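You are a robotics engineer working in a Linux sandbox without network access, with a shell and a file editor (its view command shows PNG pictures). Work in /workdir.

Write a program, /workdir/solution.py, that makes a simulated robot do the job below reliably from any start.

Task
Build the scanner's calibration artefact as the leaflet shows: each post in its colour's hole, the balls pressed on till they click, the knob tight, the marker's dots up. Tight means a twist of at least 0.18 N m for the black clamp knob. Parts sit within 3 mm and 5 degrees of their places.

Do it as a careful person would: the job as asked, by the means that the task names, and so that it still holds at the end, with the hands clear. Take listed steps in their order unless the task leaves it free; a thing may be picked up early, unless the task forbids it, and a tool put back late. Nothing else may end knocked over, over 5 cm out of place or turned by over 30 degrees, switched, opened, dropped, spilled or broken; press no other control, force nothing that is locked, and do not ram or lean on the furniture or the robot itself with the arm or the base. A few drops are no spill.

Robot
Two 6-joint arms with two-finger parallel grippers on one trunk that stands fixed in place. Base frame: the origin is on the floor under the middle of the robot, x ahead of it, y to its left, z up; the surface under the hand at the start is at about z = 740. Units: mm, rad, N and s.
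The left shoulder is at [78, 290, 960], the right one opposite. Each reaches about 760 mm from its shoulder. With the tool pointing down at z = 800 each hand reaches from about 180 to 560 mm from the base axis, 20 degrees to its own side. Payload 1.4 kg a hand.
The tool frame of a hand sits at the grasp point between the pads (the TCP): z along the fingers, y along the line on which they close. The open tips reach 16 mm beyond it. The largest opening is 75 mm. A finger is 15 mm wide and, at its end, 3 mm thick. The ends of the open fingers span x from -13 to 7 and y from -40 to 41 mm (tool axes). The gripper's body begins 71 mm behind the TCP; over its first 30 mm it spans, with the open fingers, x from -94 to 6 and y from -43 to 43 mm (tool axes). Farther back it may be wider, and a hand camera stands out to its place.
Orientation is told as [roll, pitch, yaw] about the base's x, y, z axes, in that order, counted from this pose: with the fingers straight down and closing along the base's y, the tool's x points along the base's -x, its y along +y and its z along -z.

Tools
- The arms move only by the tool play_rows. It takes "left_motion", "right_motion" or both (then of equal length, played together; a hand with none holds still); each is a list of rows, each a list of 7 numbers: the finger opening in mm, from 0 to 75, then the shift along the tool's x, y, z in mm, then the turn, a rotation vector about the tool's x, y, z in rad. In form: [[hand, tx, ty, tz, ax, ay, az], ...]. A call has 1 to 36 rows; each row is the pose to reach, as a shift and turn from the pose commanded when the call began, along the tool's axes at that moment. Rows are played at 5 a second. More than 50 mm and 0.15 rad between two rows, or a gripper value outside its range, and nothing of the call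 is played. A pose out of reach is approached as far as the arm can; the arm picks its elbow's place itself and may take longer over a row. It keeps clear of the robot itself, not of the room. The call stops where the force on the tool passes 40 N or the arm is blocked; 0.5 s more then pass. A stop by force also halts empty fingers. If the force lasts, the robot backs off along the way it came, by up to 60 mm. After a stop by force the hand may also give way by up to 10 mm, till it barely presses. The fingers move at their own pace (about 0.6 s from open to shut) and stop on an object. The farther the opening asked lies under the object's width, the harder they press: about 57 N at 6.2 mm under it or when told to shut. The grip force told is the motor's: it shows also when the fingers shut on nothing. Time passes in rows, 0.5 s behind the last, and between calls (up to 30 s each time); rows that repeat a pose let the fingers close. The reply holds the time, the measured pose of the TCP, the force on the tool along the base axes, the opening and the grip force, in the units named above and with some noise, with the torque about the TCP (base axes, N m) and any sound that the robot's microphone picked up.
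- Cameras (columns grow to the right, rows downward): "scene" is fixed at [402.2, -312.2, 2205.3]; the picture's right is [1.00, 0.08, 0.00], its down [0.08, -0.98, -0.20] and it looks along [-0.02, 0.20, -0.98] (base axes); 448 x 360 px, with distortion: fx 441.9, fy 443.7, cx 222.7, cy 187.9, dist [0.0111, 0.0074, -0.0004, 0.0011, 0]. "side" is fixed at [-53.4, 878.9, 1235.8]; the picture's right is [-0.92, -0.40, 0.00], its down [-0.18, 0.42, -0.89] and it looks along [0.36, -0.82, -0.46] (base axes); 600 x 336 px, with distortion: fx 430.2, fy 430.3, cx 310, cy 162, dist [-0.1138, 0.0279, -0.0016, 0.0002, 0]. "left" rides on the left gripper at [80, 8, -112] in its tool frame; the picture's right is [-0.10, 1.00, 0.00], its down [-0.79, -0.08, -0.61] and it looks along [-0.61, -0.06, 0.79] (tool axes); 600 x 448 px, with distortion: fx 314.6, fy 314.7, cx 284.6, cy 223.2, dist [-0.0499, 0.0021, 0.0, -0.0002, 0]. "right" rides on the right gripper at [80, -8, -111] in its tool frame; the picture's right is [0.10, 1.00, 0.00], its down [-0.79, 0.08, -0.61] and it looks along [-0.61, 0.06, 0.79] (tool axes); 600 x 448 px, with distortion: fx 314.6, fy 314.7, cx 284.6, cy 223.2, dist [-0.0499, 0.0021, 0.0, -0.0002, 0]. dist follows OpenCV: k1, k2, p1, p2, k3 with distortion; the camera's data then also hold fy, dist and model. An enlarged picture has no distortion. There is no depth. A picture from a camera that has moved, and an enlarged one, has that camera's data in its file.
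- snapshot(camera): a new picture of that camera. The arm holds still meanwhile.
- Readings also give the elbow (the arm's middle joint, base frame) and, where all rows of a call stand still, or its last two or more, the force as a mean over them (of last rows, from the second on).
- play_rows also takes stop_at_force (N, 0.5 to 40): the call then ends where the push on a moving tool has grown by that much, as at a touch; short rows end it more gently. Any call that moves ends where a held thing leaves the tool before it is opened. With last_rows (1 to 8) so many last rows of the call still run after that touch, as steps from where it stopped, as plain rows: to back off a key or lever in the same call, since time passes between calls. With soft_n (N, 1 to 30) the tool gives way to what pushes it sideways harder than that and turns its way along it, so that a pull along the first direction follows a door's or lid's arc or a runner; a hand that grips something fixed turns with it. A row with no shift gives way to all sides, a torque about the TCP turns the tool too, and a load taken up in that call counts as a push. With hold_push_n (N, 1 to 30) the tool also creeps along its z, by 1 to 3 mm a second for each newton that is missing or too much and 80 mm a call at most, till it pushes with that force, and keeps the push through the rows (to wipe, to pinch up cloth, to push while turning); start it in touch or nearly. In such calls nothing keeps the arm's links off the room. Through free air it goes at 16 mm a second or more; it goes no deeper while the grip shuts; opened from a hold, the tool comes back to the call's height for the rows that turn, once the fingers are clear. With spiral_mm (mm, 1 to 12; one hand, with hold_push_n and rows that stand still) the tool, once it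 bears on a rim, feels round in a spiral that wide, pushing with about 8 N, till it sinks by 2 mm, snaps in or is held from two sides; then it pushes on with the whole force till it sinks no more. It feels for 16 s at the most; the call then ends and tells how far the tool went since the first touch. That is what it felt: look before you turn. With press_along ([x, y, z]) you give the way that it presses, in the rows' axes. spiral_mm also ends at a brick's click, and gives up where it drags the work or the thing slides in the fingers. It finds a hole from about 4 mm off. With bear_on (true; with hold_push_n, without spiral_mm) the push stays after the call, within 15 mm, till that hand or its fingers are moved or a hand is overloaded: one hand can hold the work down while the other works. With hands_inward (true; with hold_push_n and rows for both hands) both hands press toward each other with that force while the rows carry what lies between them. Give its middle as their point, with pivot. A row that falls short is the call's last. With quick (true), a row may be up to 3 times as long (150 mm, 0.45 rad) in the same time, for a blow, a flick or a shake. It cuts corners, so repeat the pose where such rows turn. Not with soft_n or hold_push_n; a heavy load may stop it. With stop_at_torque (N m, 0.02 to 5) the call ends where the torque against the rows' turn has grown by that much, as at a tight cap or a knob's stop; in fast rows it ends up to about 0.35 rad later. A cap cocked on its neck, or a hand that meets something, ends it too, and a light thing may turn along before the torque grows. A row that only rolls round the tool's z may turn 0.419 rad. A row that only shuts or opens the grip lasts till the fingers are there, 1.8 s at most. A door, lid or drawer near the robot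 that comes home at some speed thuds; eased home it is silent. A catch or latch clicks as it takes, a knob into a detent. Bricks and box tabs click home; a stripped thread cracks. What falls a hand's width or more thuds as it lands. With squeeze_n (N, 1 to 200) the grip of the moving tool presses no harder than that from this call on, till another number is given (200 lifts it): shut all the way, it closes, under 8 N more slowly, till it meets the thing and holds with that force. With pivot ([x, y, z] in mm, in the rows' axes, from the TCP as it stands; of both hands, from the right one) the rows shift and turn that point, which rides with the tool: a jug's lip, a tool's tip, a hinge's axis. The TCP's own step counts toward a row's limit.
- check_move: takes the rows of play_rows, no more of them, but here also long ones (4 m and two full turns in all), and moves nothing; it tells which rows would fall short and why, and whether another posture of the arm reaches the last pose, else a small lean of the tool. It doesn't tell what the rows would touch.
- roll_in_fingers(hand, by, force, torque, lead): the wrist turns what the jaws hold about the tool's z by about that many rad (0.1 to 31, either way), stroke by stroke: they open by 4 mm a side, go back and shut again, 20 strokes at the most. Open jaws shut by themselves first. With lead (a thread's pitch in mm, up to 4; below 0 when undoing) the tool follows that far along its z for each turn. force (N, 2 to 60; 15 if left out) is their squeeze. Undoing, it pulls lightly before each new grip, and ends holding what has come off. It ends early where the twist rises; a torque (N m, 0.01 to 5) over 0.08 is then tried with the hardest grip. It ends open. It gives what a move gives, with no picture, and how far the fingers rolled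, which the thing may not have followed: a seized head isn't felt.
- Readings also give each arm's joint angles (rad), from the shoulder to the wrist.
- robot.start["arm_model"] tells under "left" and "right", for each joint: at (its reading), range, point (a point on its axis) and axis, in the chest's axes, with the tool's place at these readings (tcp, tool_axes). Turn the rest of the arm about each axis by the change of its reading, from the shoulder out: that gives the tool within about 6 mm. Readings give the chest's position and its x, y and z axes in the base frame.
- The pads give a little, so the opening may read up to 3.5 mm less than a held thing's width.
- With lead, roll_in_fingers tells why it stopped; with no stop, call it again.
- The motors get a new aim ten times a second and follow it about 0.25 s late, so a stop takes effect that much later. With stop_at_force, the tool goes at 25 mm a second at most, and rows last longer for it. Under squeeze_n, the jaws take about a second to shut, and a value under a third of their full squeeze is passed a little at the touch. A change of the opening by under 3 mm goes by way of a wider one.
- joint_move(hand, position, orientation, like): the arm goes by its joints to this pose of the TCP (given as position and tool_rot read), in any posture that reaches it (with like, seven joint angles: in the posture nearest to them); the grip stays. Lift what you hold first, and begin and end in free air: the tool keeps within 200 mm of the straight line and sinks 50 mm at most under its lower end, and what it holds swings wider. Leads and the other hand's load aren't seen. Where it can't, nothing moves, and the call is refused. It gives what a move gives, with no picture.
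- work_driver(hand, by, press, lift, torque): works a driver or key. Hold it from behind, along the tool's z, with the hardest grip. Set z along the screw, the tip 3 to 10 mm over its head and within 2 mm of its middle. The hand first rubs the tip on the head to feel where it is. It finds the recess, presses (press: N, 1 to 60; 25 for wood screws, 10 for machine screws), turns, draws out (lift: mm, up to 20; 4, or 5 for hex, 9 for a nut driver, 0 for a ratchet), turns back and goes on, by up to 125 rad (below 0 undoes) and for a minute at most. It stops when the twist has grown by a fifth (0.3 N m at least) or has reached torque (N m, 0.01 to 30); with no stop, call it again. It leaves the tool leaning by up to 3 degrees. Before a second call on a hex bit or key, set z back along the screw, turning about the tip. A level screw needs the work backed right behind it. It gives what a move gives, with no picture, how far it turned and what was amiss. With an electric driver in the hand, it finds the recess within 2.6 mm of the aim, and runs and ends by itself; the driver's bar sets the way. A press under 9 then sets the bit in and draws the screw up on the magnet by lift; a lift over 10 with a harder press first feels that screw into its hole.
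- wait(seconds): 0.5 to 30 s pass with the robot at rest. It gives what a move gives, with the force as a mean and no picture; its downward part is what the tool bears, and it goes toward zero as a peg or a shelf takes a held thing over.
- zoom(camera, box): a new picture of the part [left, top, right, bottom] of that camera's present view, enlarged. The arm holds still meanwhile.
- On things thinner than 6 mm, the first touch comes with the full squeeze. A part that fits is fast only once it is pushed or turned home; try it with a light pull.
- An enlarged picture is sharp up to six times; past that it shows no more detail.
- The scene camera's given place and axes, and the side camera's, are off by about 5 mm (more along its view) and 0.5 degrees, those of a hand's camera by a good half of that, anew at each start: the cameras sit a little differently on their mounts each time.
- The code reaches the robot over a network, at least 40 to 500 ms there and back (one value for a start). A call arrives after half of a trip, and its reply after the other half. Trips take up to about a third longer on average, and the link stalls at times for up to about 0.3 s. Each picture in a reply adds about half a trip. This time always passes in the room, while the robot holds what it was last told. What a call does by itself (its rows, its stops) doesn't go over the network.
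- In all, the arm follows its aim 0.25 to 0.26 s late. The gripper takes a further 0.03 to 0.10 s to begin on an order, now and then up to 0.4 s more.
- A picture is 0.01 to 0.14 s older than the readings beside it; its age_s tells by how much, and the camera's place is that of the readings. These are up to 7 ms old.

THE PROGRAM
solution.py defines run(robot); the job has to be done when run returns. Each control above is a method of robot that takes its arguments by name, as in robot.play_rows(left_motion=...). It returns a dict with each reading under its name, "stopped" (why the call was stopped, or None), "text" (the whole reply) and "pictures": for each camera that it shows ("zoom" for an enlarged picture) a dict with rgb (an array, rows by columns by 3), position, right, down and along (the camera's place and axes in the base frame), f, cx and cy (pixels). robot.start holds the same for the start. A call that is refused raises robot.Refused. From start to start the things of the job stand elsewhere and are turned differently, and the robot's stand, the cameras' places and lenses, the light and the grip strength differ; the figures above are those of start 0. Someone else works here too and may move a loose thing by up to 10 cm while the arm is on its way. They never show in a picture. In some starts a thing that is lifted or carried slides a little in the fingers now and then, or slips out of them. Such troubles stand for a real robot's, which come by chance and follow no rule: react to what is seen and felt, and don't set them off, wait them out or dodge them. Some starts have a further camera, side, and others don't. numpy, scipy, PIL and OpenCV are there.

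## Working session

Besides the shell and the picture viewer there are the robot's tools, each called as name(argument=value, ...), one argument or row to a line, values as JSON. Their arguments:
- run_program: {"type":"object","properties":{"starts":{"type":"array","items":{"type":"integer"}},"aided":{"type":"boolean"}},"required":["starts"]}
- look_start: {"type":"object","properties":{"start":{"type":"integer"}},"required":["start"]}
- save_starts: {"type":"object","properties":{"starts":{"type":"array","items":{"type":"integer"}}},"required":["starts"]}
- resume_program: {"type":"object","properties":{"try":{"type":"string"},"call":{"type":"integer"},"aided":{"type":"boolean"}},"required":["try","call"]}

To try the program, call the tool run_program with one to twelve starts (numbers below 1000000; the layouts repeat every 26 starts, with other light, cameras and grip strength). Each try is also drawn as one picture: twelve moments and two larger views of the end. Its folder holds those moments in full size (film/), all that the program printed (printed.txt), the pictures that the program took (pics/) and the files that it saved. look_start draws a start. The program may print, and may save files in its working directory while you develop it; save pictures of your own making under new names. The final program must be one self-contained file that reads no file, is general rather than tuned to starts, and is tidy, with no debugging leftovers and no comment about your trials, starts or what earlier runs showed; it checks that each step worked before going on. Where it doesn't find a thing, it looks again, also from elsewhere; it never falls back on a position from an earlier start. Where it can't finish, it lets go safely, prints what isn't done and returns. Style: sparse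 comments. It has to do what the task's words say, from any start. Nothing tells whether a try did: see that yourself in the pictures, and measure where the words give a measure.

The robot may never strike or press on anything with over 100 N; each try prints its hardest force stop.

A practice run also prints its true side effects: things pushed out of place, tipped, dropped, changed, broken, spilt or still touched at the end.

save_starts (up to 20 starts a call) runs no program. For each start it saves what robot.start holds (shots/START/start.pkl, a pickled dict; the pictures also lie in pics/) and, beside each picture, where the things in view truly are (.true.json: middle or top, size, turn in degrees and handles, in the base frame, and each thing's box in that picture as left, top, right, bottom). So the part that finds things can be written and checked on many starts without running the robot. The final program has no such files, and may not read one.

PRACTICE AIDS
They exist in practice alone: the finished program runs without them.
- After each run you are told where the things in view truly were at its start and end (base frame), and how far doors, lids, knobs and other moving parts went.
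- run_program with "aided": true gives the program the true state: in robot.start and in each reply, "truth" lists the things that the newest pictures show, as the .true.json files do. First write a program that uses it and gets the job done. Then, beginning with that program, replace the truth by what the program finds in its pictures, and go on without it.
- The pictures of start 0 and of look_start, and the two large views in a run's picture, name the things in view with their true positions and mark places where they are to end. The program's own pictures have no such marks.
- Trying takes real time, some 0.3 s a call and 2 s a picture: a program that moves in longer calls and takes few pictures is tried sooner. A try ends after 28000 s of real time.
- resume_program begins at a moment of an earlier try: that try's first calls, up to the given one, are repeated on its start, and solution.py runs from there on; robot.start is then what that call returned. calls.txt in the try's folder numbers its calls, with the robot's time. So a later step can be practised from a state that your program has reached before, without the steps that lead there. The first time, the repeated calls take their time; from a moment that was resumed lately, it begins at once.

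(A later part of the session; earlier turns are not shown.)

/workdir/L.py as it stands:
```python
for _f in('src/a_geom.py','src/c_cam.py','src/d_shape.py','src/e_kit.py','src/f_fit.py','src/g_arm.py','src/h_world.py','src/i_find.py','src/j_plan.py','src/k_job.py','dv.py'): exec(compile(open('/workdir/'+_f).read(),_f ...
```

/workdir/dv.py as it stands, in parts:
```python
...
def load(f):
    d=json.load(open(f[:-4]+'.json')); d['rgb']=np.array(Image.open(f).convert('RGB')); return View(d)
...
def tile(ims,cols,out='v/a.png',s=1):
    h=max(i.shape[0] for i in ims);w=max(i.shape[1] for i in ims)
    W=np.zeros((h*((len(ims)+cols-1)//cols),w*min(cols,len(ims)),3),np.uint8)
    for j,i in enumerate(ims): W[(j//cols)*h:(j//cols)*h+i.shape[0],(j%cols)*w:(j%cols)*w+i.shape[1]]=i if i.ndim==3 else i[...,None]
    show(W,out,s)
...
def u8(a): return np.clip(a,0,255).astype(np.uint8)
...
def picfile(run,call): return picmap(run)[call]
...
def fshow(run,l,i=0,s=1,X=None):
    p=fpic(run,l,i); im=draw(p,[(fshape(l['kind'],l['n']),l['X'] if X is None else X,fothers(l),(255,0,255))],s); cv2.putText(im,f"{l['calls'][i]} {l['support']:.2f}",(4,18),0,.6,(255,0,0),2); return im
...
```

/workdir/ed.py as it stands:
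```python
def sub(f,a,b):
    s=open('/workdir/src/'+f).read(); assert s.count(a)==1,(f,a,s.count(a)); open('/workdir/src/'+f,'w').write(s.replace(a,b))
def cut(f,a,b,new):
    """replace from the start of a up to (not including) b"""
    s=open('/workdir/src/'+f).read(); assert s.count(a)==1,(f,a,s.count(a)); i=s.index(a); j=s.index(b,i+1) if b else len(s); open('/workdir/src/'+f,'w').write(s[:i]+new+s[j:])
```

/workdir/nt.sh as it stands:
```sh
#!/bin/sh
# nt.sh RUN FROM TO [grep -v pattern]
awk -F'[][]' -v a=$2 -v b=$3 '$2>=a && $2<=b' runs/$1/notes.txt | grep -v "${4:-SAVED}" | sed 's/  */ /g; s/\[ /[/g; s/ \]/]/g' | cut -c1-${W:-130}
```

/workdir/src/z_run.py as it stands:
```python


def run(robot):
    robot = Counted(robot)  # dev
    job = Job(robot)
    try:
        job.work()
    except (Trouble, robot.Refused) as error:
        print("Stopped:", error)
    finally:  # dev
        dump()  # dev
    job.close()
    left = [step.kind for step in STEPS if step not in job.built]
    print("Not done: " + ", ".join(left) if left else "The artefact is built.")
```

```bash
cd /workdir; for s in 0 1 2 5 10 14; do echo "== $s"; grep -E "TROUBLE|SAVED done" runs/024_start$s/notes.txt | sed 's/ \[(.*//; s/SAVED //; s/TROUBLE //' | cut -c1-70 | head -32 | tr '\n' ';' | sed 's/Trouble//g; s/the //g'; echo; done
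```

```text
== 0
[82] done1;[135] done2;[189] done3;[204] ('arm fell short');[463] done4;[504] done5;[531] ('arm fell short');[595] done6;[880] ('red post does not go in');[1145] ('red post does not go in');[1473] ('red post does not go in');[1479] ('red post is far from its place');[1826] ('red post does not go in');[2090] ('red post does not go in');[2385] ('red post is far from its place');[2648] ('red post does not go in');[3028] ('red post does not go in');[3327] ('red post does not go in');[3499] done7;[3756] ('yellow post does not go in');[3827] done8;[3879] ('yellow post is far from its place');[4077] ('yellow post is far from its place');[4130] done9;[4226] done10;[4357] done11;[4410] done12;[4478] done13;[4896] ('ball does not go in');[5291] ('ball does not go in');[5639] ('ball does not go in');[5910] ('ball does not go in');
== 1
[297] done1;[382] done2;[461] done3;[619] done4;[644] Lost('fingers missed marker');[647] ('arm fell short');[702] done5;[755] done6;[897] ('red post is far from its place');[904] ('red post is far from its place');[925] Lost('red post is not where it was');[940] Lost('no grip takes red post to its place');[950] Lost('no grip takes red post to its place');[960] Lost('no grip takes red post to its place');[970] Lost('no grip takes red post to its place');[980] Lost('no grip takes red post to its place');[990] Lost('no grip takes red post to its place');[1000] Lost('no grip takes red post to its place');[1010] Lost('no grip takes red post to its place');[1020] Lost('no grip takes red post to its place');[1030] Lost('no grip takes red post to its place');[1040] Lost('no grip takes red post to its place');
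== 2
[51] Lost('fingers missed grey block');[83] ('stopped in row 10 (left hand): held thing left t;[88] Lost('grey block has slipped out');[133] Lost('fingers missed grey block');[173] Lost('fingers missed grey block');[604] done1;[698] Lost('fingers missed orange block');[794] Lost('fingers missed orange block');[888] Lost('fingers missed orange block');[995] Lost('fingers missed orange block');[1091] Lost('fingers missed orange block');[1181] Lost('fingers missed orange block');[1267] Lost('fingers missed orange block');[1353] Lost('fingers missed orange block');[1442] Lost('fingers missed orange block');[1518] Lost('fingers missed orange block');[1654] done2;[1705] done3;[1766] Lost('knob has left stud');[1789] Lost('knob is not where it was');[1806] Lost('no grip takes knob to its place');[1818] Lost('no grip takes knob to its place');[1876] Lost('no grip takes knob to its place');[1888] Lost('no grip takes knob to its place');[1946] Lost('no grip takes knob to its place');[1958] Lost('no grip takes knob to its place');[1970] Lost('no grip takes knob to its place');[2028] Lost('no grip takes knob to its place');[2086] Lost('no grip takes knob to its place');[2144] Lost('no grip takes knob to its place');[2202] Lost('no grip takes knob to its place');[2260] Lost('no grip takes knob to its place');
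== 5
[47] ('there is no room to put grey block down');[49] ('there is no room to put grey block down');[51] ('there is no room to put grey block down');[53] ('there is no room to put grey block down');[55] ('there is no room to put grey block down');[57] ('there is no room to put grey block down');[59] ('there is no room to put grey block down');[61] ('there is no room to put grey block down');[63] ('there is no room to put grey block down');[65] ('there is no room to put grey block down');[67] ('there is no room to put grey block down');[69] ('there is no room to put grey block down');[71] ('there is no room to put grey block down');[73] ('there is no room to put grey block down');
== 10
[51] Lost('no grip takes grey block to its place');[80] Lost('no grip takes grey block to its place');[109] Lost('no grip takes grey block to its place');[138] Lost('no grip takes grey block to its place');[167] Lost('no grip takes grey block to its place');[196] Lost('no grip takes grey block to its place');[225] Lost('no grip takes grey block to its place');[252] Lost('no grip takes grey block to its place');[279] Lost('no grip takes grey block to its place');[308] Lost('no grip takes grey block to its place');[337] Lost('no grip takes grey block to its place');[364] Lost('no grip takes grey block to its place');[391] Lost('no grip takes grey block to its place');[418] Lost('no grip takes grey block to its place');
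== 14
[111] done1;[163] done2;[252] done3;[539] done4;[565] ('arm fell short');[629] done5;[1000] ('red post does not go in');[1289] Lost('base is not where it was');[1575] ('red post does not go in');[1891] ('red post does not go in');[1972] ('red post is far from its place');[1979] ('red post is far from its place');[2166] ('red post is far from its place');[2402] ('red post is far from its place');
```

```bash
cd /workdir && for s in 0 1 2 5 10 14; do echo "$s: $(stat -c '%y' runs/024_start$s/cal.pkl runs/024_start$s/notes.txt runs/024_start$s/film.png| cut -c12-19 | tr '\n' ' ') pics $(ls runs/024_start$s/pics/*.png | wc -l)"; done; ls runs/024_start5; tail -3 runs/024_start0/calls.txt; du -sh runs/024*; df -h . | tail -1; nproc
```

```text
0: 04:31:37 08:50:17 00:00:00  pics 1944
1: 04:31:12 05:16:41 00:00:00  pics 373
2: 04:31:26 05:46:54 00:00:00  pics 515
5: 04:31:32 04:33:52 00:00:00  pics 26
10: 04:31:13 05:04:17 00:00:00  pics 177
14: 04:31:43 06:16:25 00:00:00  pics 695
cal.pkl
calls.txt
film
film.png
log.pkl
notes.txt
pics
printed.txt
solution.py
trouble47.pkl
trouble49.pkl
trouble51.pkl
trouble53.pkl
trouble55.pkl
trouble57.pkl
trouble59.pkl
trouble61.pkl
trouble63.pkl
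trouble65.pkl
trouble67.pkl
trouble69.pkl
trouble71.pkl
trouble73.pkl
6395 9750.9 s play_rows
6396 9754.4 s play_rows
6397 9758.5 s play_rows
668M	runs/024_start0
143M	runs/024_start1
65M	runs/024_start10
250M	runs/024_start14
179M	runs/024_start2
34M	runs/024_start5
/dev/vda        252G  3.8G   78G   5% /
2
```

```bash
cd /workdir && ./nt.sh 024_start0 595 700 'SAVED' | cut -c1-100
```

```text
[595] base 0.67 [1.95 -0.3 -0.65 -0.06 0.07 0.09]
[595] PLACED 0.59 [2.2 1.17 -0.89 0.91 -2.27 0.]
[597] plan red post 0.85 right True
[602] CREPT [-0.85 0.14 0.3]
[602] sight red post 0.67 [1.29 7.8 2.4] [0.71 -0.13 -0.]
[609] CREPT [-0.56 0.28 0.37]
[609] sight red post 0.58 [-3.54 -1.23 2.04] [0.9 -0.25 -0.01]
[612] shut 14.30 [-0.34 -0.56 -0.24 -0.68 1.5 0.15]
[614] CREPT [-0.79 -0.46 0.15]
[614] held 0.54 [-0.39 0.93 0.59 0.19 0.44 -0.]
[617] CREPT [-0.43 0.03 0.61]
[617] held 0.48 [-0.49 -2.01 1.52 -1.55 0.47 0.01]
[618] base 0.55 [-2.99 -3.14 1.48 -0.15 0.47 0.53]
[618] aim [2.91 6.67 -8.73] [3.68 -2.66 -0.01]
[625] CREPT [-0.68 0.03 0.52]
[625] held 0.54 [-0.03 0.07 -0.02 0.07 0.05 -0.]
[626] base 0.58 [-3.31 -2.63 2.28 -0.1 0.6 0.53]
[626] aim [-2.68 -3.34 -11.77] [-0.82 0.37 0.02]
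[627] pecked [0.59 -0.54 -3.06]
[630] CREPT [-0.93 -0.5 0.61]
[630] held 0.42 [-0.05 -0.41 0.56 0.39 -0.08 0.01]
[631] base 0.57 [-3.13 -1.7 1.96 0.02 0.51 0.5]
[631] aim [1.92 2.17 -3.33] [0.43 -0.88 0.01]
[642] CREPT [-0.34 -0.18 0.31]
[642] held 0.58 [-0.02 0.04 -0.08 -0.04 0.02 0.]
[643] base 0.58 [-3.46 -1.87 2.15 -0.15 0.66 0.56]
[643] aim [-0.13 -0.83 -7.65] [-0.15 -0.28 0.01]
[645] CREPT [-0.56 -0.01 0.52]
[645] held 0.56 [0.02 0.06 -0.03 0.02 0.01 -0.]
[646] base 0.58 [-2.87 -2. 2.13 -0.27 0.57 0.48]
[646] aim [-1.96 -3.34 -7.99] [-0.66 0.1 0.02]
[647] pecked [0.03 -0.47 -6.96]
[649] sink -0.32 0
[650] pressed 6 -1.16
[651] pressed 14 -2.58
[653] CREPT [-0.69 0.21 0.53]
[653] held 0.26 [-3.99 -17. 3.57 -24.45 5.7 0.25]
[654] base 0.54 [-3.41 -2.36 2.33 -0. 0.4 0.38]
[654] IN PLACE? [-4.42 -16.33 4.03 -24.63 6.2 -0.] False
[657] CREPT [-0.69 0.17 0.13]
[657] held 0.40 [3.98 16.69 4.55 24.96 -5.81 -0.17]
[658] base 0.57 [-2.84 -1.32 1.6 -0.09 0.43 0.35]
[658] aim [1.1 0.88 -1.34] [0.24 -0.61 0.01]
[665] CREPT [-0.5 -0.09 0.58]
[665] held 0.54 [-0.04 -0.18 -0.06 -0.28 0.07 0.]
[666] base 0.58 [-2.19 -1.46 2.05 -0.19 0.42 0.29]
[666] aim [-1.24 -2.76 -6.55] [-0.33 -0.09 0.01]
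[669] CREPT [-0.65 -0.12 0.4]
[669] held 0.56 [-0.01 0.08 -0.13 -0.1 0.05 0.]
[670] base 0.57 [-2.9 -1.69 2.05 -0.19 0.42 0.33]
[670] aim [-0.34 -0.66 -6.09] [0.13 -0.35 0.01]
[673] CREPT [-0.59 0.35 0.23]
[673] held 0.55 [-0. -0.02 0. -0.07 0.02 -0.]
[674] base 0.58 [-2.97 -1.51 1.89 -0.23 0.49 0.36]
[674] aim [-0.94 -1.91 -6.17] [0.04 -0.17 0.01]
[675] pecked [0.09 -0.95 -2.19]
[678] CREPT [-0.63 -0.01 0.64]
[678] held 0.46 [-0.08 -0.12 0.06 -0.04 0.06 -0.]
[679] base 0.57 [-2.64 -1.05 1.32 -0.25 0.38 0.28]
[679] aim [3.58 2.75 -3.79] [1.25 -1.2 0.]
[683] CREPT [-0.94 0.09 0.52]
[683] held 0.53 [0.08 0.2 -0.12 0.04 -0.04 0.]
[684] base 0.59 [-1.66 -1.2 1.77 -0.22 0.32 0.21]
[684] aim [-1.1 -3.3 -6.75] [-0.78 0.56 0.02]
[694] CREPT [-0.41 -0.1 0.32]
[694] held 0.54 [-0.03 -0.05 -0.01 -0.08 0.03 -0.]
[695] base 0.58 [-1.59 -0.76 1.5 -0.23 0.35 0.21]
[695] aim [0.29 -2.45 -6.49] [-0.52 0.29 0.01]
[698] CREPT [-0.76 0.04 0.27]
[698] held 0.55 [0.04 0.02 -0.02 0.02 -0.03 0.]
[699] base 0.58 [-2.13 -0.74 1.41 -0.19 0.38 0.22]
[699] aim [-0.33 -1.21 -6.39] [-0.24 0.52 0.02]
```

```bash
cd /workdir && sed -i 's/^DEVSTEPS=.*/DEVSTEPS=STEPS/' dv.py && cat >> dv.py <<'EOF'
LG=functools.lru_cache(None)(logs)
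def fits(run,call,kind=None): return [l for l in LG(run) if l.get('calls',[0])[0]==call and (kind is None or l['kind']==kind)]
def vshow(items,cols=4,s=0.62):
    """items: (run,call[,index or None])"""
    ims=[]
    for run,call,*k in items:
        run=run if '_' in run else '024_start'+run; F=fits(run,call); k=k[0] if k else 'best'
        if F and k is not None: ims.append(fshow(run,max(F,key=lambda l:l['support']) if k=='best' else F[k]))
        else:
            im=load(picfile(run,call)).rgb.copy(); cv2.putText(im,str(call),(4,18),0,.6,(255,0,0),2); ims.append(im)
    tile([u8(255*(i/255.)**0.7) for i in ims],cols,s=s)
EOF
python3 -c "
exec(open('L.py').read())
print([(round(l['support'],2)) for l in fits('024_start0',653)])
vshow([('0',645),('0',653,0),('0',653),('0',654),('0',1479-1),('0',3879-1),('0',4077-1),('0',4570,None)] if 0 else [('0',645),('0',653,0),('0',653),('0',654)])"; W=90 ./nt.sh 024_start0 700 3500 | grep -E "IN PLACE" | cut -c1-70 | head -20;  W=90 ./nt.sh 024_start0 3500 4130 | grep -E "IN PLACE|pecked|TROUBLE" | cut -c1-70 | head -40
```

```text
[0.21, 0.13, 0.15, 0.18, 0.17, 0.24, 0.24, 0.26, 0.25, 0.25, 0.24, 0.25, 0.25, 0.26, 0.26]
[712] IN PLACE? [0.78 4.35 0.94 4.47 -1.36 0.] False
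[735] IN PLACE? [-2.53 -9.65 -2.48 -21.77 4.82 0.] False
[773] IN PLACE? [-2.11 -7.76 -4.15 -20.58 4.28 0.] False
[822] IN PLACE? [0.84 3.91 0.47 3.3 -1.69 0.] False
[862] IN PLACE? [1.79 9.14 -3.4 5.72 -1.92 0.] False
[925] IN PLACE? [0.38 2.56 1.54 2.13 -1.56 0.] False
[954] IN PLACE? [2.11 8.88 -3.33 6.06 -2.61 0.] False
[998] IN PLACE? [1.86 9.5 -3.28 6.33 -1.62 0.] False
[1102] IN PLACE? [1.35 8.72 -3.21 5.82 -1.42 0.] False
[1143] IN PLACE? [-2.12 -7.09 -3.88 -17.66 4.36 -0.] False
[1252] IN PLACE? [-2.19 -7.8 -3.36 -18.46 4.66 0.] False
[1471] IN PLACE? [-2.19 -7.04 -5.86 -24.56 5.78 0.] False
[1569] IN PLACE? [1.16 7.52 -3. 5.85 -1.08 -0.] False
[1585] IN PLACE? [1.27 5.87 -6.33 -4.55 0.87 0.] False
[1611] IN PLACE? [-0.38 0.17 9.94 -0.63 -0. 0.] False
[1658] IN PLACE? [1.26 7.26 -2.96 5.52 -1.74 0.] False
[1693] IN PLACE? [1.4 5.42 -5.87 -4.7 0.27 0.] False
[1737] IN PLACE? [-2.25 -1.9 14.01 2.35 -1.22 0.] False
[1785] IN PLACE? [1.55 7.46 -2.79 5.11 -2.28 0.] False
[1824] IN PLACE? [0.11 2.94 1.49 3.68 -0. -0.] False
[3531] pecked [0.1 0.14 -6.76]
[3538] IN PLACE? [2.05 -0.25 -2.66 -0.06 2.41 0.] False
[3563] pecked [-0.4 -1.02 -2.21]
[3581] pecked [-0.34 -0.43 -6.78]
[3588] IN PLACE? [1.91 -0.06 -2.89 -0.15 2.64 -0.] False
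[3597] pecked [0.03 -0.23 -3.93]
[3604] IN PLACE? [2.2 -0.01 -2.77 -0.07 1.63 0.] False
[3616] pecked [0.46 -0.51 -1.11]
[3642] pecked [0.84 -3.11 0.55]
[3655] pecked [-0.41 0.38 -6.53]
[3663] IN PLACE? [1.83 0.01 -2.91 -0.24 2.38 0.] False
[3683] pecked [-1.19 -0.4 -1.69]
[3703] pecked [-0.55 -0.55 -7.78]
[3710] IN PLACE? [2.08 -0.31 -2.8 -0.7 2.56 -0.] False
[3733] pecked [-0.12 0.79 -2.35]
[3744] pecked [-0.58 -0.94 -1.83]
[3754] pecked [3.41 -0.7 0.88]
[3756] TROUBLE Trouble('the yellow post does not go in') [([432.0, 439
[3777] pecked [0.12 -0.28 -3.84]
[3784] IN PLACE? [2.19 -0.24 -2.91 -0.01 2.64 -0.] False
[3794] pecked [-0.51 -0.12 -6.64]
[3802] IN PLACE? [2.11 -0.13 -2.8 -0.07 2.2 -0.] False
[3815] pecked [0.07 -0.66 -3.54]
[3822] IN PLACE? [1.85 0.19 -2.39 0.1 0.97 -0.] False
[3868] pecked [-0.72 0.13 -9.62]
[3875] IN PLACE? [-7.04 -1.05 -3.6 -2.46 12.51 -0.] False
[3879] TROUBLE Trouble('the yellow post is far from its place') [([346
[3899] pecked [-1.42 0.22 -7.32]
[3906] IN PLACE? [-14.52 -2.85 0.37 -5.91 28.07 -0.] False
[3932] pecked [0.21 0.62 -2.56]
[3951] pecked [0.42 -0.18 -6.81]
[3958] IN PLACE? [-6.7 -1.24 -3.44 -3.11 11.25 -0.] False
[3982] pecked [2.17 -0.29 -0.32]
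[3996] pecked [-1.94 0.24 -7.5]
[4003] IN PLACE? [-14.45 -2.26 1.79 -3.61 23.59 -0.] False
[4018] pecked [1.55 -1.2 1.]
[4049] pecked [-0.59 0.93 -6.98]
[4056] IN PLACE? [-14.91 -3.03 0.68 -6.63 28.6 -0.] False
[4066] pecked [-0.76 -0.72 -6.3]
[4073] IN PLACE? [-7.75 -1.43 -3.01 -3. 13.14 -0.] False
```

View /workdir/v/a.png

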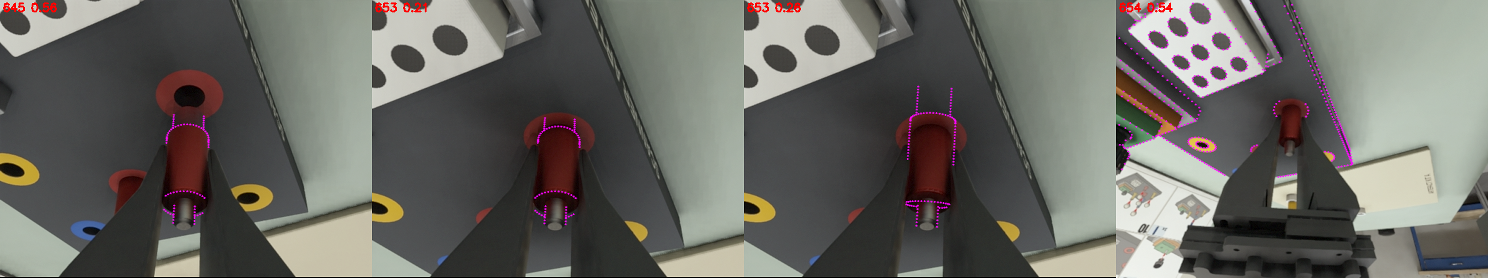

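```bash
cd /workdir && W=100 ./nt.sh 024_start0 4226 4900 | grep -E "collar|IN PLACE|pecked|TROUBLE|plan|PLACED|reply|shut" | cut -c1-90 | head -48
```

```text
[4226] PLACED 0.68 [0.98 0.51 -0.78 0.27 -0.72 -0.]
[4242] plan ball 0.86 right True
[4249] collar 2.06 [0.58 -0.71 -0.4] [([481.0, -424.0, 758.0], -63.0, 0)]
[4252] collar 0.49 [0.87 0.01 -0.5] [([481.0, -424.0, 758.0], -63.0, 0)]
[4255] collar -15.83 [0.74 -0.35 -0.58] [([481.0, -424.0, 758.0], -63.0, 0)]
[4271] plan ball 0.88 right True
[4275] collar 3.33 [0.94 -0.27 -0.21] [([417.0, -293.0, 766.0], -23.0, 0)]
[4278] collar 3.67 [0.85 0.34 -0.4] [([417.0, -293.0, 766.0], -23.0, 0)]
[4281] collar -17.00 [0.82 -0.07 -0.57] [([417.0, -293.0, 766.0], -23.0, 0)]
[4297] plan ball 0.88 right True
[4310] shut 29.50 [0.86 -0.51 0.12 -1.35 0.56 0.42]
[4346] pecked [-2.17 -1.97 -5.3]
[4349] reply play_rows heard: snap
[4352] IN PLACE? [-0.45 0.47 0.21 -0.64 0.66 0.] True
[4357] PLACED 0.73 [-0.25 0.3 0.61 0.16 0.29 0.]
[4365] plan ball 0.94 right True
[4374] shut 29.80 [1.01 0.47 -0.1 -0.9 0.78 -0.19]
[4399] pecked [-1.79 -2.08 -5.16]
[4402] reply play_rows heard: snap
[4405] IN PLACE? [-0.57 0.42 0.3 0.33 -0.81 -0.] True
[4410] PLACED 0.72 [0.17 1.22 1.09 0.33 0.36 -0.]
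[4416] plan ball 1.00 left True
[4423] collar 5.67 [-0.07 -0.83 -0.55] [([435.0, -109.0, 758.0], -29.0, 0)]
[4426] collar 10.35 [0.7 -0.67 -0.23] [([435.0, -109.0, 758.0], -29.0, 0)]
[4429] collar 8.82 [0.62 -0.72 -0.31] [([435.0, -109.0, 758.0], -29.0, 0)]
[4439] shut 29.50 [-1.25 0.38 -1.46 -1.21 0.62 0.02]
[4468] pecked [-1.99 1.56 -8.1]
[4470] reply play_rows heard: snap
[4473] IN PLACE? [0.5 -0.33 -0.09 0.81 0.74 -0.] True
[4478] PLACED 0.71 [0.26 -0.02 -0.15 0.18 0.3 0.]
[4488] plan ball 1.67 right True
[4495] collar 3.07 [0.76 0.27 -0.59] [([243.0, -312.0, 766.0], -28.0, 0)]
[4500] collar -9.36 [0.62 0.52 -0.58] [([243.0, -312.0, 766.0], -28.0, 0)]
[4503] collar -34.76 [-0.52 -0.62 -0.58] [([243.0, -312.0, 766.0], -28.0, 0)]
[4513] plan ball 1.76 right True
[4521] shut 30.00 [0.28 -0.74 -0.99 0.08 1.75 0.2]
[4537] reply play_rows heard: snap
[4564] pecked [1.46 0.05 2.19]
[4592] pecked [-1.27 -1.71 -7.59]
[4600] IN PLACE? [0.31 1.81 0.12 -0.04 0.07 0.] False
[4635] pecked [-0.88 -1.32 -5.77]
[4646] IN PLACE? [0.3 1.38 0.06 0.73 0.18 -0.] False
[4676] pecked [1.79 1.85 2.46]
[4707] pecked [1.16 0.89 2.05]
[4743] pecked [1.37 -1.72 2.03]
[4756] pecked [2.89 1.79 2.14]
[4772] pecked [-0.4 0.74 2.02]
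[4799] pecked [2.66 0.72 2.39]
```

```bash
cd /workdir && W=100 ./nt.sh 024_start0 4515 4600 CREPT | cut -c1-70 | head -30; python3 -c "
exec(open('L.py').read())
c=[l['calls'][0] for l in LG('024_start0') if l.get('kind')=='ball' and 4478<l['calls'][0]<4900]; c=sorted(set(c)); print(c)
vshow([('0',k) for k in c[3:15]],6,0.42)"
```

```text
[4515] sight ball 0.70 [-1.28 -0.09 -0.14] [-0.08 0.35 0.01]
[4519] sight ball 0.63 [-1.61 1.14 -0.5] [-1.08 0.99 0.24]
[4521] shut 30.00 [0.28 -0.74 -0.99 0.08 1.75 0.2]
[4523] held 0.68 [0.45 0.34 -0.32 0.66 0.1 0.]
[4527] held 0.55 [0.03 -0.37 -0.15 -0.48 -0.05 -0.]
[4528] base 0.67 [0.27 3.83 0.84 0.14 -0.12 -0.27]
[4528] aim [4.62 -1.19 -14.77] [-0.82 -0.02 -0.02]
[4535] held 0.54 [-0.03 0.27 0.03 0.54 -0.01 0.]
[4536] base 0.65 [-1.11 2.35 1.51 0.26 -0.03 -0.13]
[4536] aim [-0.63 0.96 -0.08] [0.37 0.2 0.01]
[4537] reply play_rows heard: snap
[4547] held 0.49 [-0.01 0.24 0.01 0.65 0.01 0.]
[4548] base 0.65 [-0.73 1.58 1.39 0.1 -0.02 -0.21]
[4548] aim [0.69 0.98 -0.1] [0.22 -0.08 0.]
[4558] held 0.52 [0.01 0.05 -0.02 0.35 -0.01 0.]
[4559] base 0.56 [-0.13 2.45 1.57 0.17 -0.13 -0.19]
[4559] aim [1.53 -1.44 -5.38] [-0.5 -0.13 -0.]
[4562] held 0.54 [0.01 -0.01 -0.05 0.16 -0.01 0.]
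[4563] base 0.57 [-0.69 1.92 1.14 -0.01 -0.05 -0.04]
[4563] aim [-0.81 -0.49 -5.43] [-0.08 0.5 0.]
[4564] pecked [1.46 0.05 2.19]
[4567] held 0.54 [0.02 0.07 0.02 0.04 -0.03 0.]
[4568] base 0.55 [-1.61 3.38 1.36 -0.03 0.14 0.15]
[4568] aim [0.58 0.78 -7.86] [0.4 0.41 0.02]
[4575] held 0.57 [-0.01 0. -0.01 0.14 -0.01 0.]
[4576] base 0.57 [-0.69 2.07 1.67 0.12 -0.11 -0.11]
[4576] aim [-1.86 -1.36 -5.86] [-0.14 0.67 0.]
[4578] held 0.54 [0.01 -0.04 -0.05 0.07 -0. 0.]
[4579] base 0.58 [-1.32 2.1 1.27 -0. 0.05 0.06]
[4579] aim [-0.48 -0.56 -5.43] [0.11 0.42 0.]
[4493, 4495, 4500, 4503, 4515, 4519, 4523, 4527, 4535, 4547, 4558, 4562, 4567, 4575, 4578, 4581, 4584, 4599, 4603, 4617, 4621, 4624, 4631, 4645, 4649, 4657, 4668, 4674, 4679, 4690, 4698, 4702, 4705, 4710, 4715, 4724, 4733, 4738, 4746, 4754, 4759, 4770, 4775, 4787, 4797, 4802, 4808, 4813, 4821, 4827, 4839, 4843, 4855, 4859, 4874, 4886, 4892]
```

View /workdir/v/a.png

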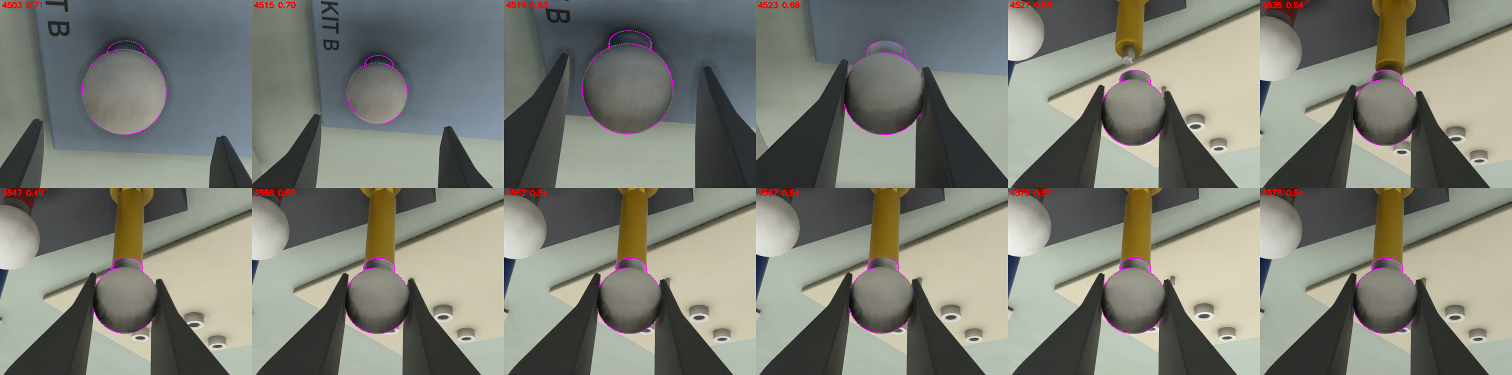

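```bash
cd /workdir && echo "--1"; W=100 ./nt.sh 024_start1 20 297 | grep -E "IN PLACE|pecked|TROUBLE|plan|PLACED|reply|shut|sink|sight" | cut -c1-80 | head -30; W=100 ./nt.sh 024_start1 755 940 | grep -E "IN PLACE|pecked|TROUBLE|plan|PLACED|reply|shut|sight|found red" | cut -c1-110 | head -30
```

```text
--1
[30] plan grey block 3.15 left True
[35] sight grey block 0.58 [10.35 0.86 -2.85] [-1.62 -1.31 0.1]
[40] sight grey block 0.65 [1.38 2.02 -0.78] [0.47 0.03 0.23]
[43] shut 53.00 [-0.2 0.56 -0.69 0.7 -0.33 -0.05]
[85] pecked [0.02 -0.48 -1.64]
[93] pecked [-0.49 0.46 -0.05]
[118] pecked [-0.58 -0.38 -1.22]
[151] pecked [2.05 -1.86 0.35]
[175] pecked [-2.7 1.84 -0.82]
[197] pecked [0.7 -0.53 -1.82]
[225] pecked [0.41 2.3 -1.89]
[259] pecked [-2.75 2.35 -1.09]
[284] pecked [0.28 0.65 -8.67]
[286] sink 24.97 0
[287] sink 8.91 0.30
[288] sink 0.60 0.60
[292] IN PLACE? [-0.02 -0.18 0.09 0.65 -0.29 0.02] False
[296] sight grey block 0.65 [-1.04 -0.39 -0.23] [0.26 0.7 -0.14]
[297] PLACED 0.65 [-0.04 -0.54 0.29 -0.1 -0.29 -0.18]
[755] PLACED 0.55 [1.42 0.22 -0.91 -0.19 -1.57 -0.]
[757] plan red post 1.04 left True
[759] sight red post 0.69 [1.82 -6. -4.74] [-1.53 0.45 0.03]
[766] sight red post 0.54 [1.58 3.95 1.05] [0.28 -0.02 -0.05]
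[768] shut 14.30 [-0.24 -0.64 0.1 -0.76 0.38 -0.19]
[790] pecked [0.24 -0.6 -7.34]
[797] IN PLACE? [2.33 -1.71 0.55 -0.89 -3.39 -0.] False
[813] pecked [1.07 0.13 -2.46]
[837] pecked [0.55 -0.35 -6.42]
[844] IN PLACE? [-13.51 9.09 1.73 19.47 27.62 0.] False
[874] pecked [0.5 -0.3 -7.95]
[881] IN PLACE? [3.6 -1.41 -5.54 -6.19 -15.82 -0.] False
[897] TROUBLE Trouble('the red post is far from its place') [([356.0, -3.0, 775.0], -1.0, 0), ([297.
[904] TROUBLE Trouble('the red post is far from its place') [([356.0, -3.0, 775.0], -1.0, 0), ([298.
[917] plan red post 0.87 left True
[919] sight red post 0.16 [21.18 1.71 7.19] [0.07 0. -0.]
[922] sight red post 0.06 [-10.66 1.39 0.39] [0. 0. -0.]
[925] sight red post 0.11 [18.98 13.42 3.24] [-0.08 -0.03 -0.]
[925] TROUBLE Lost('the red post is not where it was') [([356.0, -3.0, 775.0], -1.0, 0), ([324.0, 49
[940] found red post [(0.68, [316.0, 504.0, 748.0], 0), (0.17, [329.0, 500.0, 766.0], 1)]
[940] plan red post inf None False
[940] TROUBLE Lost('no grip takes the red post to its place') [([356.0, -3.0, 775.0], -1.0, 0), ([32
```

```bash
cd /workdir && echo "--2"; W=100 ./nt.sh 024_start2 20 300 | grep -E "IN PLACE|pecked|TROUBLE|plan|PLACED|reply|shut|sight" | cut -c1-80 | head -36; python3 -c "
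exec(open('L.py').read())
c=sorted(set(l['calls'][0] for l in LG('024_start2') if l.get('kind') in('grey block','orange block') and l['tag']=='attempt')); print(c[:16],[k for k in c if 604<k<700])
vshow([('2',k) for k in c[:6]+[k for k in c if 604<k<700][-6:]],6,0.42)"
```

```text
--2
[36] plan grey block 7.15 left False
[41] sight grey block 0.54 [5.83 5.84 -3.25] [1.6 0.34 -0.12]
[46] sight grey block 0.08 [-1.41 -2.44 -0.64] [-0.05 0.21 0.67]
[48] shut 0.10 [0.43 -0.37 2.43 0.44 -0.52 0.]
[51] TROUBLE Lost('the fingers missed the grey block') [([374.0, 254.0, 754.0], 
[70] plan grey block 2.64 left True
[73] sight grey block 0.53 [5.21 4.26 -4.09] [1.71 0.28 -0.1]
[77] sight grey block 0.52 [1.01 -0.91 -1.97] [-0.1 -0.02 -0.07]
[79] shut 53.40 [-0.03 0.68 0.45 0.27 -0.39 0.32]
[83] reply play_rows stopped in row 10 (left hand): the held thing left the tool
[83] TROUBLE Trouble('stopped in row 10 (left hand): the held thing left the too
[88] TROUBLE Lost('the grey block has slipped out') [([369.0, 253.0, 754.0], -16
[107] plan grey block 2.63 left True
[110] sight grey block 0.53 [3.68 3.79 -3.53] [1.73 0.34 -0.1]
[117] sight grey block 0.52 [1.52 -1.25 -2.25] [-0.2 -0. -0.14]
[130] shut 0.10 [-18.81 -1.71 -36. 3.43 -3.02 -1.72]
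[133] TROUBLE Lost('the fingers missed the grey block') [([369.0, 253.0, 754.0],
[152] plan grey block 2.65 left True
[155] sight grey block 0.53 [3.1 3.89 -3.1] [1.79 0.38 -0.1]
[162] sight grey block 0.51 [1.31 0.14 -2.69] [-0.18 -0.03 0.14]
[170] shut 0.00 [-10.37 -0.17 -23.1 2.13 -1.61 -1.06]
[173] TROUBLE Lost('the fingers missed the grey block') [([369.0, 253.0, 754.0],
[192] plan grey block 2.64 left True
[195] sight grey block 0.53 [2.32 3.95 -2.52] [1.96 -0.02 -0.15]
[199] sight grey block 0.52 [2.08 -1.48 -3.98] [-0.22 0.01 0.09]
[201] shut 53.50 [-0.32 0.27 0.44 0.26 -0.9 -0.18]
[243] pecked [-2.23 1.72 0.1]
[289] pecked [-1.05 0.57 -0.28]
[41, 46, 73, 77, 81, 110, 117, 155, 162, 195, 199, 203, 207, 222, 231, 241] [674, 682]
```

View /workdir/v/a.png

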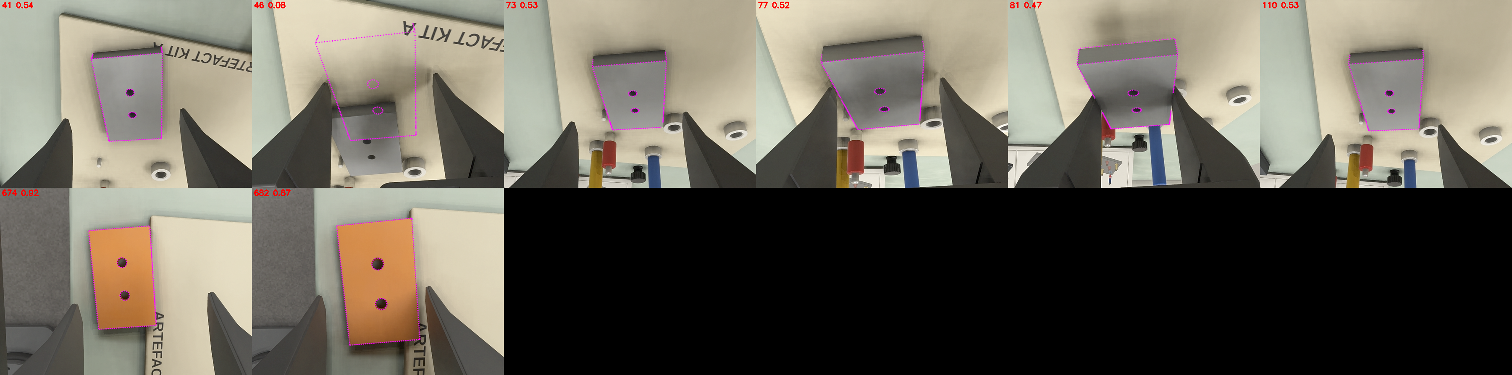

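```bash
cd /workdir && cat > pk.py <<'EOF'
import re,sys,glob
for run in sys.argv[1:]:
    out=[];kind=''
    for l in open(f'/workdir/runs/{run}/notes.txt'):
        w=l.split()
        if w[1]=='plan': k=(' '.join(w[2:-3]),w[-2][0]); 
        if w[1]=='shut': out.append('\n  %s %s/%s:'%(w[0],*k))
        if w[1]=='pecked':
            v=[float(x) for x in re.findall(r'-?[\d.]+',l.split('pecked')[1])]
            out.append('IN%.1f'%((v[0]**2+v[1]**2)**.5) if v[2]<-3.5 else '(%.1f,%.1f,%.1f)'%tuple(v))
    print(run,*[o[:200] for o in out])
EOF
python3 pk.py 024_start1 024_start2 024_start14 024_start0 | grep -v ':$' | cut -c1-190 | awk '!/ball|post/ || c++<7'; W=100 ./nt.sh 024_start1 44 152 CREPT | grep -E "aim|base|pecked"| cut -c1-70 | head -34
```

```text
024_start1 
  [43] grey block/l: (0.0,-0.5,-1.6) (-0.5,0.5,-0.1) (-0.6,-0.4,-1.2) (2.0,-1.9,0.3) (-2.7,1.8,-0.8) (0.7,-0.5,-1.8) (0.4,2.3,-1.9) (-2.8,2.4,-1.1) IN0.7 
  [317] orange block/l: IN1.0 
  [395] green block/l: (-0.5,0.4,-1.5) IN0.3 
  [476] knob/r: IN1.0 
  [641] marker/r: 
  [670] marker/r: IN0.8 
  [726] red post/l: IN0.9 
  [768] red post/l: IN0.6 (1.1,0.1,-2.5) IN0.7 IN0.6
024_start2 
  [48] grey block/l: 
  [79] grey block/l: 
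  [130] grey block/l: 
  [170] grey block/l: 
  [201] grey block/l: (-2.2,1.7,0.1) (-1.1,0.6,-0.3) (-1.1,0.9,-0.4) (-0.9,2.3,-0.4) (-3.0,2.4,-0.1) (-1.8,0.9,0.1) (-0.2,2.4,-0.2) (-2.1,1.4,-0.6) IN1.6 
  [695] orange block/l: 
  [791] orange block/l: 
  [885] orange block/l: 
  [992] orange block/l: 
  [1088] orange block/l: 
  [1178] orange block/l: 
  [1264] orange block/l: 
  [1350] orange block/l: 
  [1439] orange block/l: 
  [1515] orange block/l: 
  [1589] orange block/l: 
  [1617] orange block/l: IN0.3 
  [1672] green block/l: IN0.3 
  [1722] knob/l: IN1.0
024_start14 
  [46] grey block/l: 
  [74] grey block/r: IN1.6 
  [126] orange block/r: IN1.6 
  [180] green block/r: (-1.1,1.0,-2.0) IN1.6 
  [267] knob/l: (0.8,-1.5,-0.8) (-0.7,0.8,-2.4) (-0.6,-0.2,-1.5) (0.2,0.2,-1.4) IN2.1 
  [584] marker/r: IN0.3 
  [647] red post/l: IN0.9 IN0.9 IN1.7 IN0.5 (-1.7,-0.2,-2.7) (-0.5,-1.0,-2.9) (-1.2,0.3,-3.0) (-1.3,-1.3,-2.6) (-1.0,-0.4,-2.8) (-1.9,1.3,-2.3) (-2.1,-2.3,-1.9) (0.4,0.6,-2.5) IN1.1 (-1.5,0.
  [1925] red post/r: 
  [1950] red post/r: 
  [2014] red post/r: 
  [2045] red post/r: 
024_start0 
  [44] grey block/l: IN2.3 
  [93] orange block/l: IN1.6 
  [150] green block/r: IN0.7 
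  [280] knob/l: (-1.3,-0.8,-3.3) (-1.1,0.6,-2.6) IN0.9 
  [478] marker/r: IN0.4 
[51] base 0.66 [-0.55 0.19 0.7 0.32 -0.15 -0.16]
[51] aim [4.5 -4.95 -3.64] [-1.65 -1.05 -0.09]
[61] base 0.74 [-0.97 0.69 1.21 0.36 -0.01 -0.05]
[61] aim [0.55 0.76 -1.21] [0.01 0.21 -0.11]
[71] base 0.75 [-1. 0.51 1.07 0.29 0.01 -0.01]
[71] aim [-0.15 -0.75 -3.7] [-0.34 0.54 -0.21]
[75] base 0.75 [-0.5 0.37 0.59 0.26 0.01 -0.12]
[75] aim [0.31 -1.83 -1.41] [-0.49 0.46 -0.31]
[82] base 0.77 [-0.06 -0.5 0.58 0.08 -0.1 -0.06]
[82] aim [-0.66 -1.35 -3.01] [-0.5 0.63 -0.23]
[85] pecked [0.02 -0.48 -1.64]
[89] base 0.74 [0.53 -0.07 0.3 0.15 -0.18 -0.06]
[89] aim [0.14 -0.44 -5.91] [-0.54 0.19 -0.12]
[92] base 0.76 [-0.82 -0.65 -0.41 -0.03 -0.02 -0.03]
[92] aim [-0.66 0.71 -4.34] [-0.28 0.39 -0.13]
[93] pecked [-0.49 0.46 -0.05]
[97] base 0.59 [-0.02 0.89 0.99 0.09 -0.17 -0.01]
[97] aim [3.89 -4.11 -2.7] [-1.74 -0.54 -0.16]
[103] base 0.65 [0.79 -1.45 0.72 0.1 -0.2 -0.02]
[103] aim [-3. 0.13 -7.11] [0.36 0.06 -0.24]
[109] base 0.74 [1.45 -2.24 0.37 0.06 -0.07 -0.34]
[109] aim [-0.77 -2.21 -1.39] [0.28 -0.5 -0.43]
[113] base 0.75 [0.11 0.66 0.65 0.14 -0.19 -0.03]
[113] aim [3.2 1.85 -7.49] [0.36 -0.46 0.15]
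[117] base 0.78 [-0.69 0.12 0.31 0.03 -0.05 0.03]
[117] aim [-0.62 1.15 -4.06] [-0.03 0.6 -0.15]
[118] pecked [-0.58 -0.38 -1.22]
[122] base 0.66 [0.02 -0.28 -0.03 -0.04 -0.03 -0.2]
[122] aim [2.93 -2.81 -3.7] [-0.9 -0.06 -0.34]
[128] base 0.76 [-0.17 -0.66 -0.87 0.01 0.03 -0.04]
[128] aim [0.5 -0.82 -2.13] [-0.59 0.67 0.04]
[138] base 0.74 [-0.77 -0.59 -0.98 -0.05 0.07 -0.]
[138] aim [0.99 0.26 -3.27] [-0.13 0.72 0.14]
[146] base 0.55 [1.59 -2.65 -1.65 -0.15 0.09 -0.4]
```

```bash
cd /workdir && python3 - <<'EOF'
import collections,numpy as np
for run in ('024_start1','024_start0'):
    L=[l.split() for l in open(f'runs/{run}/calls.txt') if l.split()[0].isdigit()]
    t=np.array([float(l[1]) for l in L]); k=[l[-1] for l in L]
    d=collections.defaultdict(list)
    for i in range(1,len(L)): d[k[i-1][:4]+'>'+k[i][:4]].append(t[i]-t[i-1])
    print(run,{a:(len(v),round(sum(v)),round(float(np.median(v)),2)) for a,v in d.items() if sum(v)>10})
EOF
sed -n 1,3p runs/024_start1/calls.txt; grep CREPT runs/024_start0/notes.txt | wc -l;  grep CREPT runs/024_start1/notes.txt | wc -l; W=100 ./nt.sh 024_start2 604 700 | cut -c1-90 | head -20;  W=100 ./nt.sh 024_start2 1705 1790 CREPT | cut -c1-110 | tail -14
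```

```text
024_start1 {'play>play': (473, 963, 1.8), 'zoom>play': (19, 73, 2.0), 'snap>play': (106, 244, 2.1), 'chec>play': (23, 104, 4.4), 'zoom>snap': (117, 326, 0.2)}
024_start0 {'play>play': (3073, 5921, 1.8), 'zoom>play': (85, 242, 2.2), 'snap>play': (881, 2536, 2.8), 'snap>chec': (14, 23, 1.45), 'chec>chec': (171, 33, 0.1), 'chec>play': (121, 484, 4.1), 'play>zoom': (1036, 127, 0.1), 'zoom>chec': (63, 44, 0.6), 'zoom>snap': (889, 309, 0.3), 'play>chec': (44, 30, 0.7)}
1 4.3 s play_rows
2 8.3 s play_rows
3 8.4 s snapshot
978
138
[604] base 0.85 [0.68 -0.09 -0.97 -0.02 0.1 -0.01]
[604] PLACED 0.81 [-0.29 0.58 -0.21 -0.2 -0.27 0.04]
[672] plan orange block 15.15 left False
[674] CREPT [0.55 1.16 0.31]
[674] sight orange block 0.92 [-1.97 4.38 2.12] [0.57 -0.34 0.1]
[682] CREPT [0.56 0.76 0.32]
[682] sight orange block 0.87 [2.22 0.39 -6.95] [0.37 1.15 0.41]
[695] shut 0.00 [14.13 7.26 -26.42 -3.59 -0.44 -2.56]
[698] TROUBLE Lost('the fingers missed the orange block') [([240.0, 377.0, 751.0], -81.0, 
[1766] base 0.52 [-19.96 13.02 -16.94 1.8 3.43 -0.58]
[1766] knob 0.12 [18.72 -18.96 26.23] 125.03
[1766] TROUBLE Lost('the knob has left the stud') [([514.0, 56.0, 816.0], -171.0, 0)]
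[1766] SAVED trouble1766
[1783] found knob [(0.25, [177.0, -520.0, 753.0], 0), (0.24, [184.0, 355.0, 754.0], 1)]
[1783] found marker [(0.58, [290.0, -371.0, 763.0], 1), (0.38, [119.0, -608.0, 762.0], 0)]
[1783] found red post [(0.53, [452.0, 239.0, 775.0], 1), (0.49, [586.0, 194.0, 766.0], 1), (0.23, [5
[1783] found yellow post [(0.6, [483.0, 378.0, 780.0], 1), (0.6, [481.0, 227.0, 785.0], 1), (0.28, [
[1783] found blue post [(0.44, [482.0, 302.0, 794.0], 1), (0.17, [502.0, 322.0, 753.0], 0)]
[1783] found ball [(0.66, [398.0, -331.0, 768.0], 1), (0.48, [458.0, -101.0, 760.0], 1), (0.46, [593
[1785] plan knob 9.94 right True
[1788] sight knob 0.12 [-3.25 -2.49 -0.99] [-0.38 1.08 -11.1]
[1789] TROUBLE Lost('the knob is not where it was') [([514.0, 56.0, 816.0], -169.0, 0)]
[1789] SAVED trouble1789
```

```bash
cd /workdir && W=110 ./nt.sh 024_start2 1735 1766 CREPT | tail -14; W=110 ./nt.sh 024_start14 380 540 CREPT | grep -E "turning|stroke|knob|reply" | awk 'NR<6||NR>20' | head -22; python3 -c "
exec(open('L.py').read())
c=sorted(set(l['calls'][0] for l in LG('024_start2') if 1740<l['calls'][0]<1767)); print(c)
vshow([('2',k) for k in c[-6:]],6,0.42)"
```

```text
[1741] held 0.46 [-0.03 0.05 0.05 -0.04 -0.13 -0.]
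[1742] base 0.53 [-2.49 -3.94 1.34 0.12 -0.01 -0.72]
[1742] aim [-1.55 0.84 -8.03] [0.44 -0.1 -0.02]
[1743] pecked [-0.3 0.94 -7.01]
[1753] turning left [36. -90. 36.]
[1756] sight knob 0.49 [4.14 -0.56 2.62] [-0.2 -0.25 0.78]
[1757] base 0.58 [2.9 -3.9 2.91 0.06 0.5 -0.35]
[1757] knob 0.49 [-1.21 0.11 6.68] 0.00
[1761] stroke 125.03 [0.14, 0.49, 0.12] None
[1765] sight knob 0.12 [-2.28 -2.92 -0.69] [0.08 0.1 0.]
[1766] base 0.52 [-19.96 13.02 -16.94 1.8 3.43 -0.58]
[1766] knob 0.12 [18.72 -18.96 26.23] 125.03
[1766] TROUBLE Lost('the knob has left the stud') [([514.0, 56.0, 816.0], -171.0, 0)]
[1766] SAVED trouble1766
[425] turning right [108. -72. 12.]
[430] sight knob 0.29 [1.25 0.07 -2.05] [-0.68 -0.31 0.07]
[431] knob 0.29 [0.23 0.92 5.02] 0.00
[434] stroke 179.80 [-0.01, -0.06, 0.1] None
[438] sight knob 0.38 [-0.83 0.75 -0.79] [-1.64 0.06 -0.01]
[481] knob 0.32 [0.11 0.61 2.23] 1075.83
[483] stroke 179.09 [-0.21, 0.18, 0.1] None
[487] sight knob 0.32 [-0.42 1.41 -1.54] [-0.93 -0.27 -0.05]
[488] knob 0.32 [-0.38 1.72 0.85] 1254.92
[490] stroke 179.21 [-0.05, -0.26, 0.09] None
[494] sight knob 0.32 [-0.28 2.33 -0.5] [-0.8 -0.19 -0.1]
[495] knob 0.32 [-0.44 2.03 0.18] 1434.13
[497] stroke 179.41 [-0.15, 0.21, 0.06] None
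[501] sight knob 0.35 [-0.46 1.83 -0.73] [-0.86 -0.21 -0.07]
[502] knob 0.35 [-0.44 2.01 -0.33] 1613.53
[504] stroke 179.48 [-0.06, -0.12, 0.09] None
[508] sight knob 0.36 [-0.28 2.1 -0.56] [-0.82 -0.31 -0.13]
[509] knob 0.36 [-0.4 1.91 -0.77] 1793.01
[511] stroke 179.56 [-0.18, 0.23, 0.11] None
[515] sight knob 0.37 [-0.54 1.76 -1.29] [-0.95 -0.08 -0.07]
[516] knob 0.37 [-0.47 1.86 -1.26] 1972.58
[518] stroke 178.96 [-0.19, 0.2, 0.19] None
[1741, 1742, 1756, 1757, 1765, 1766]
```

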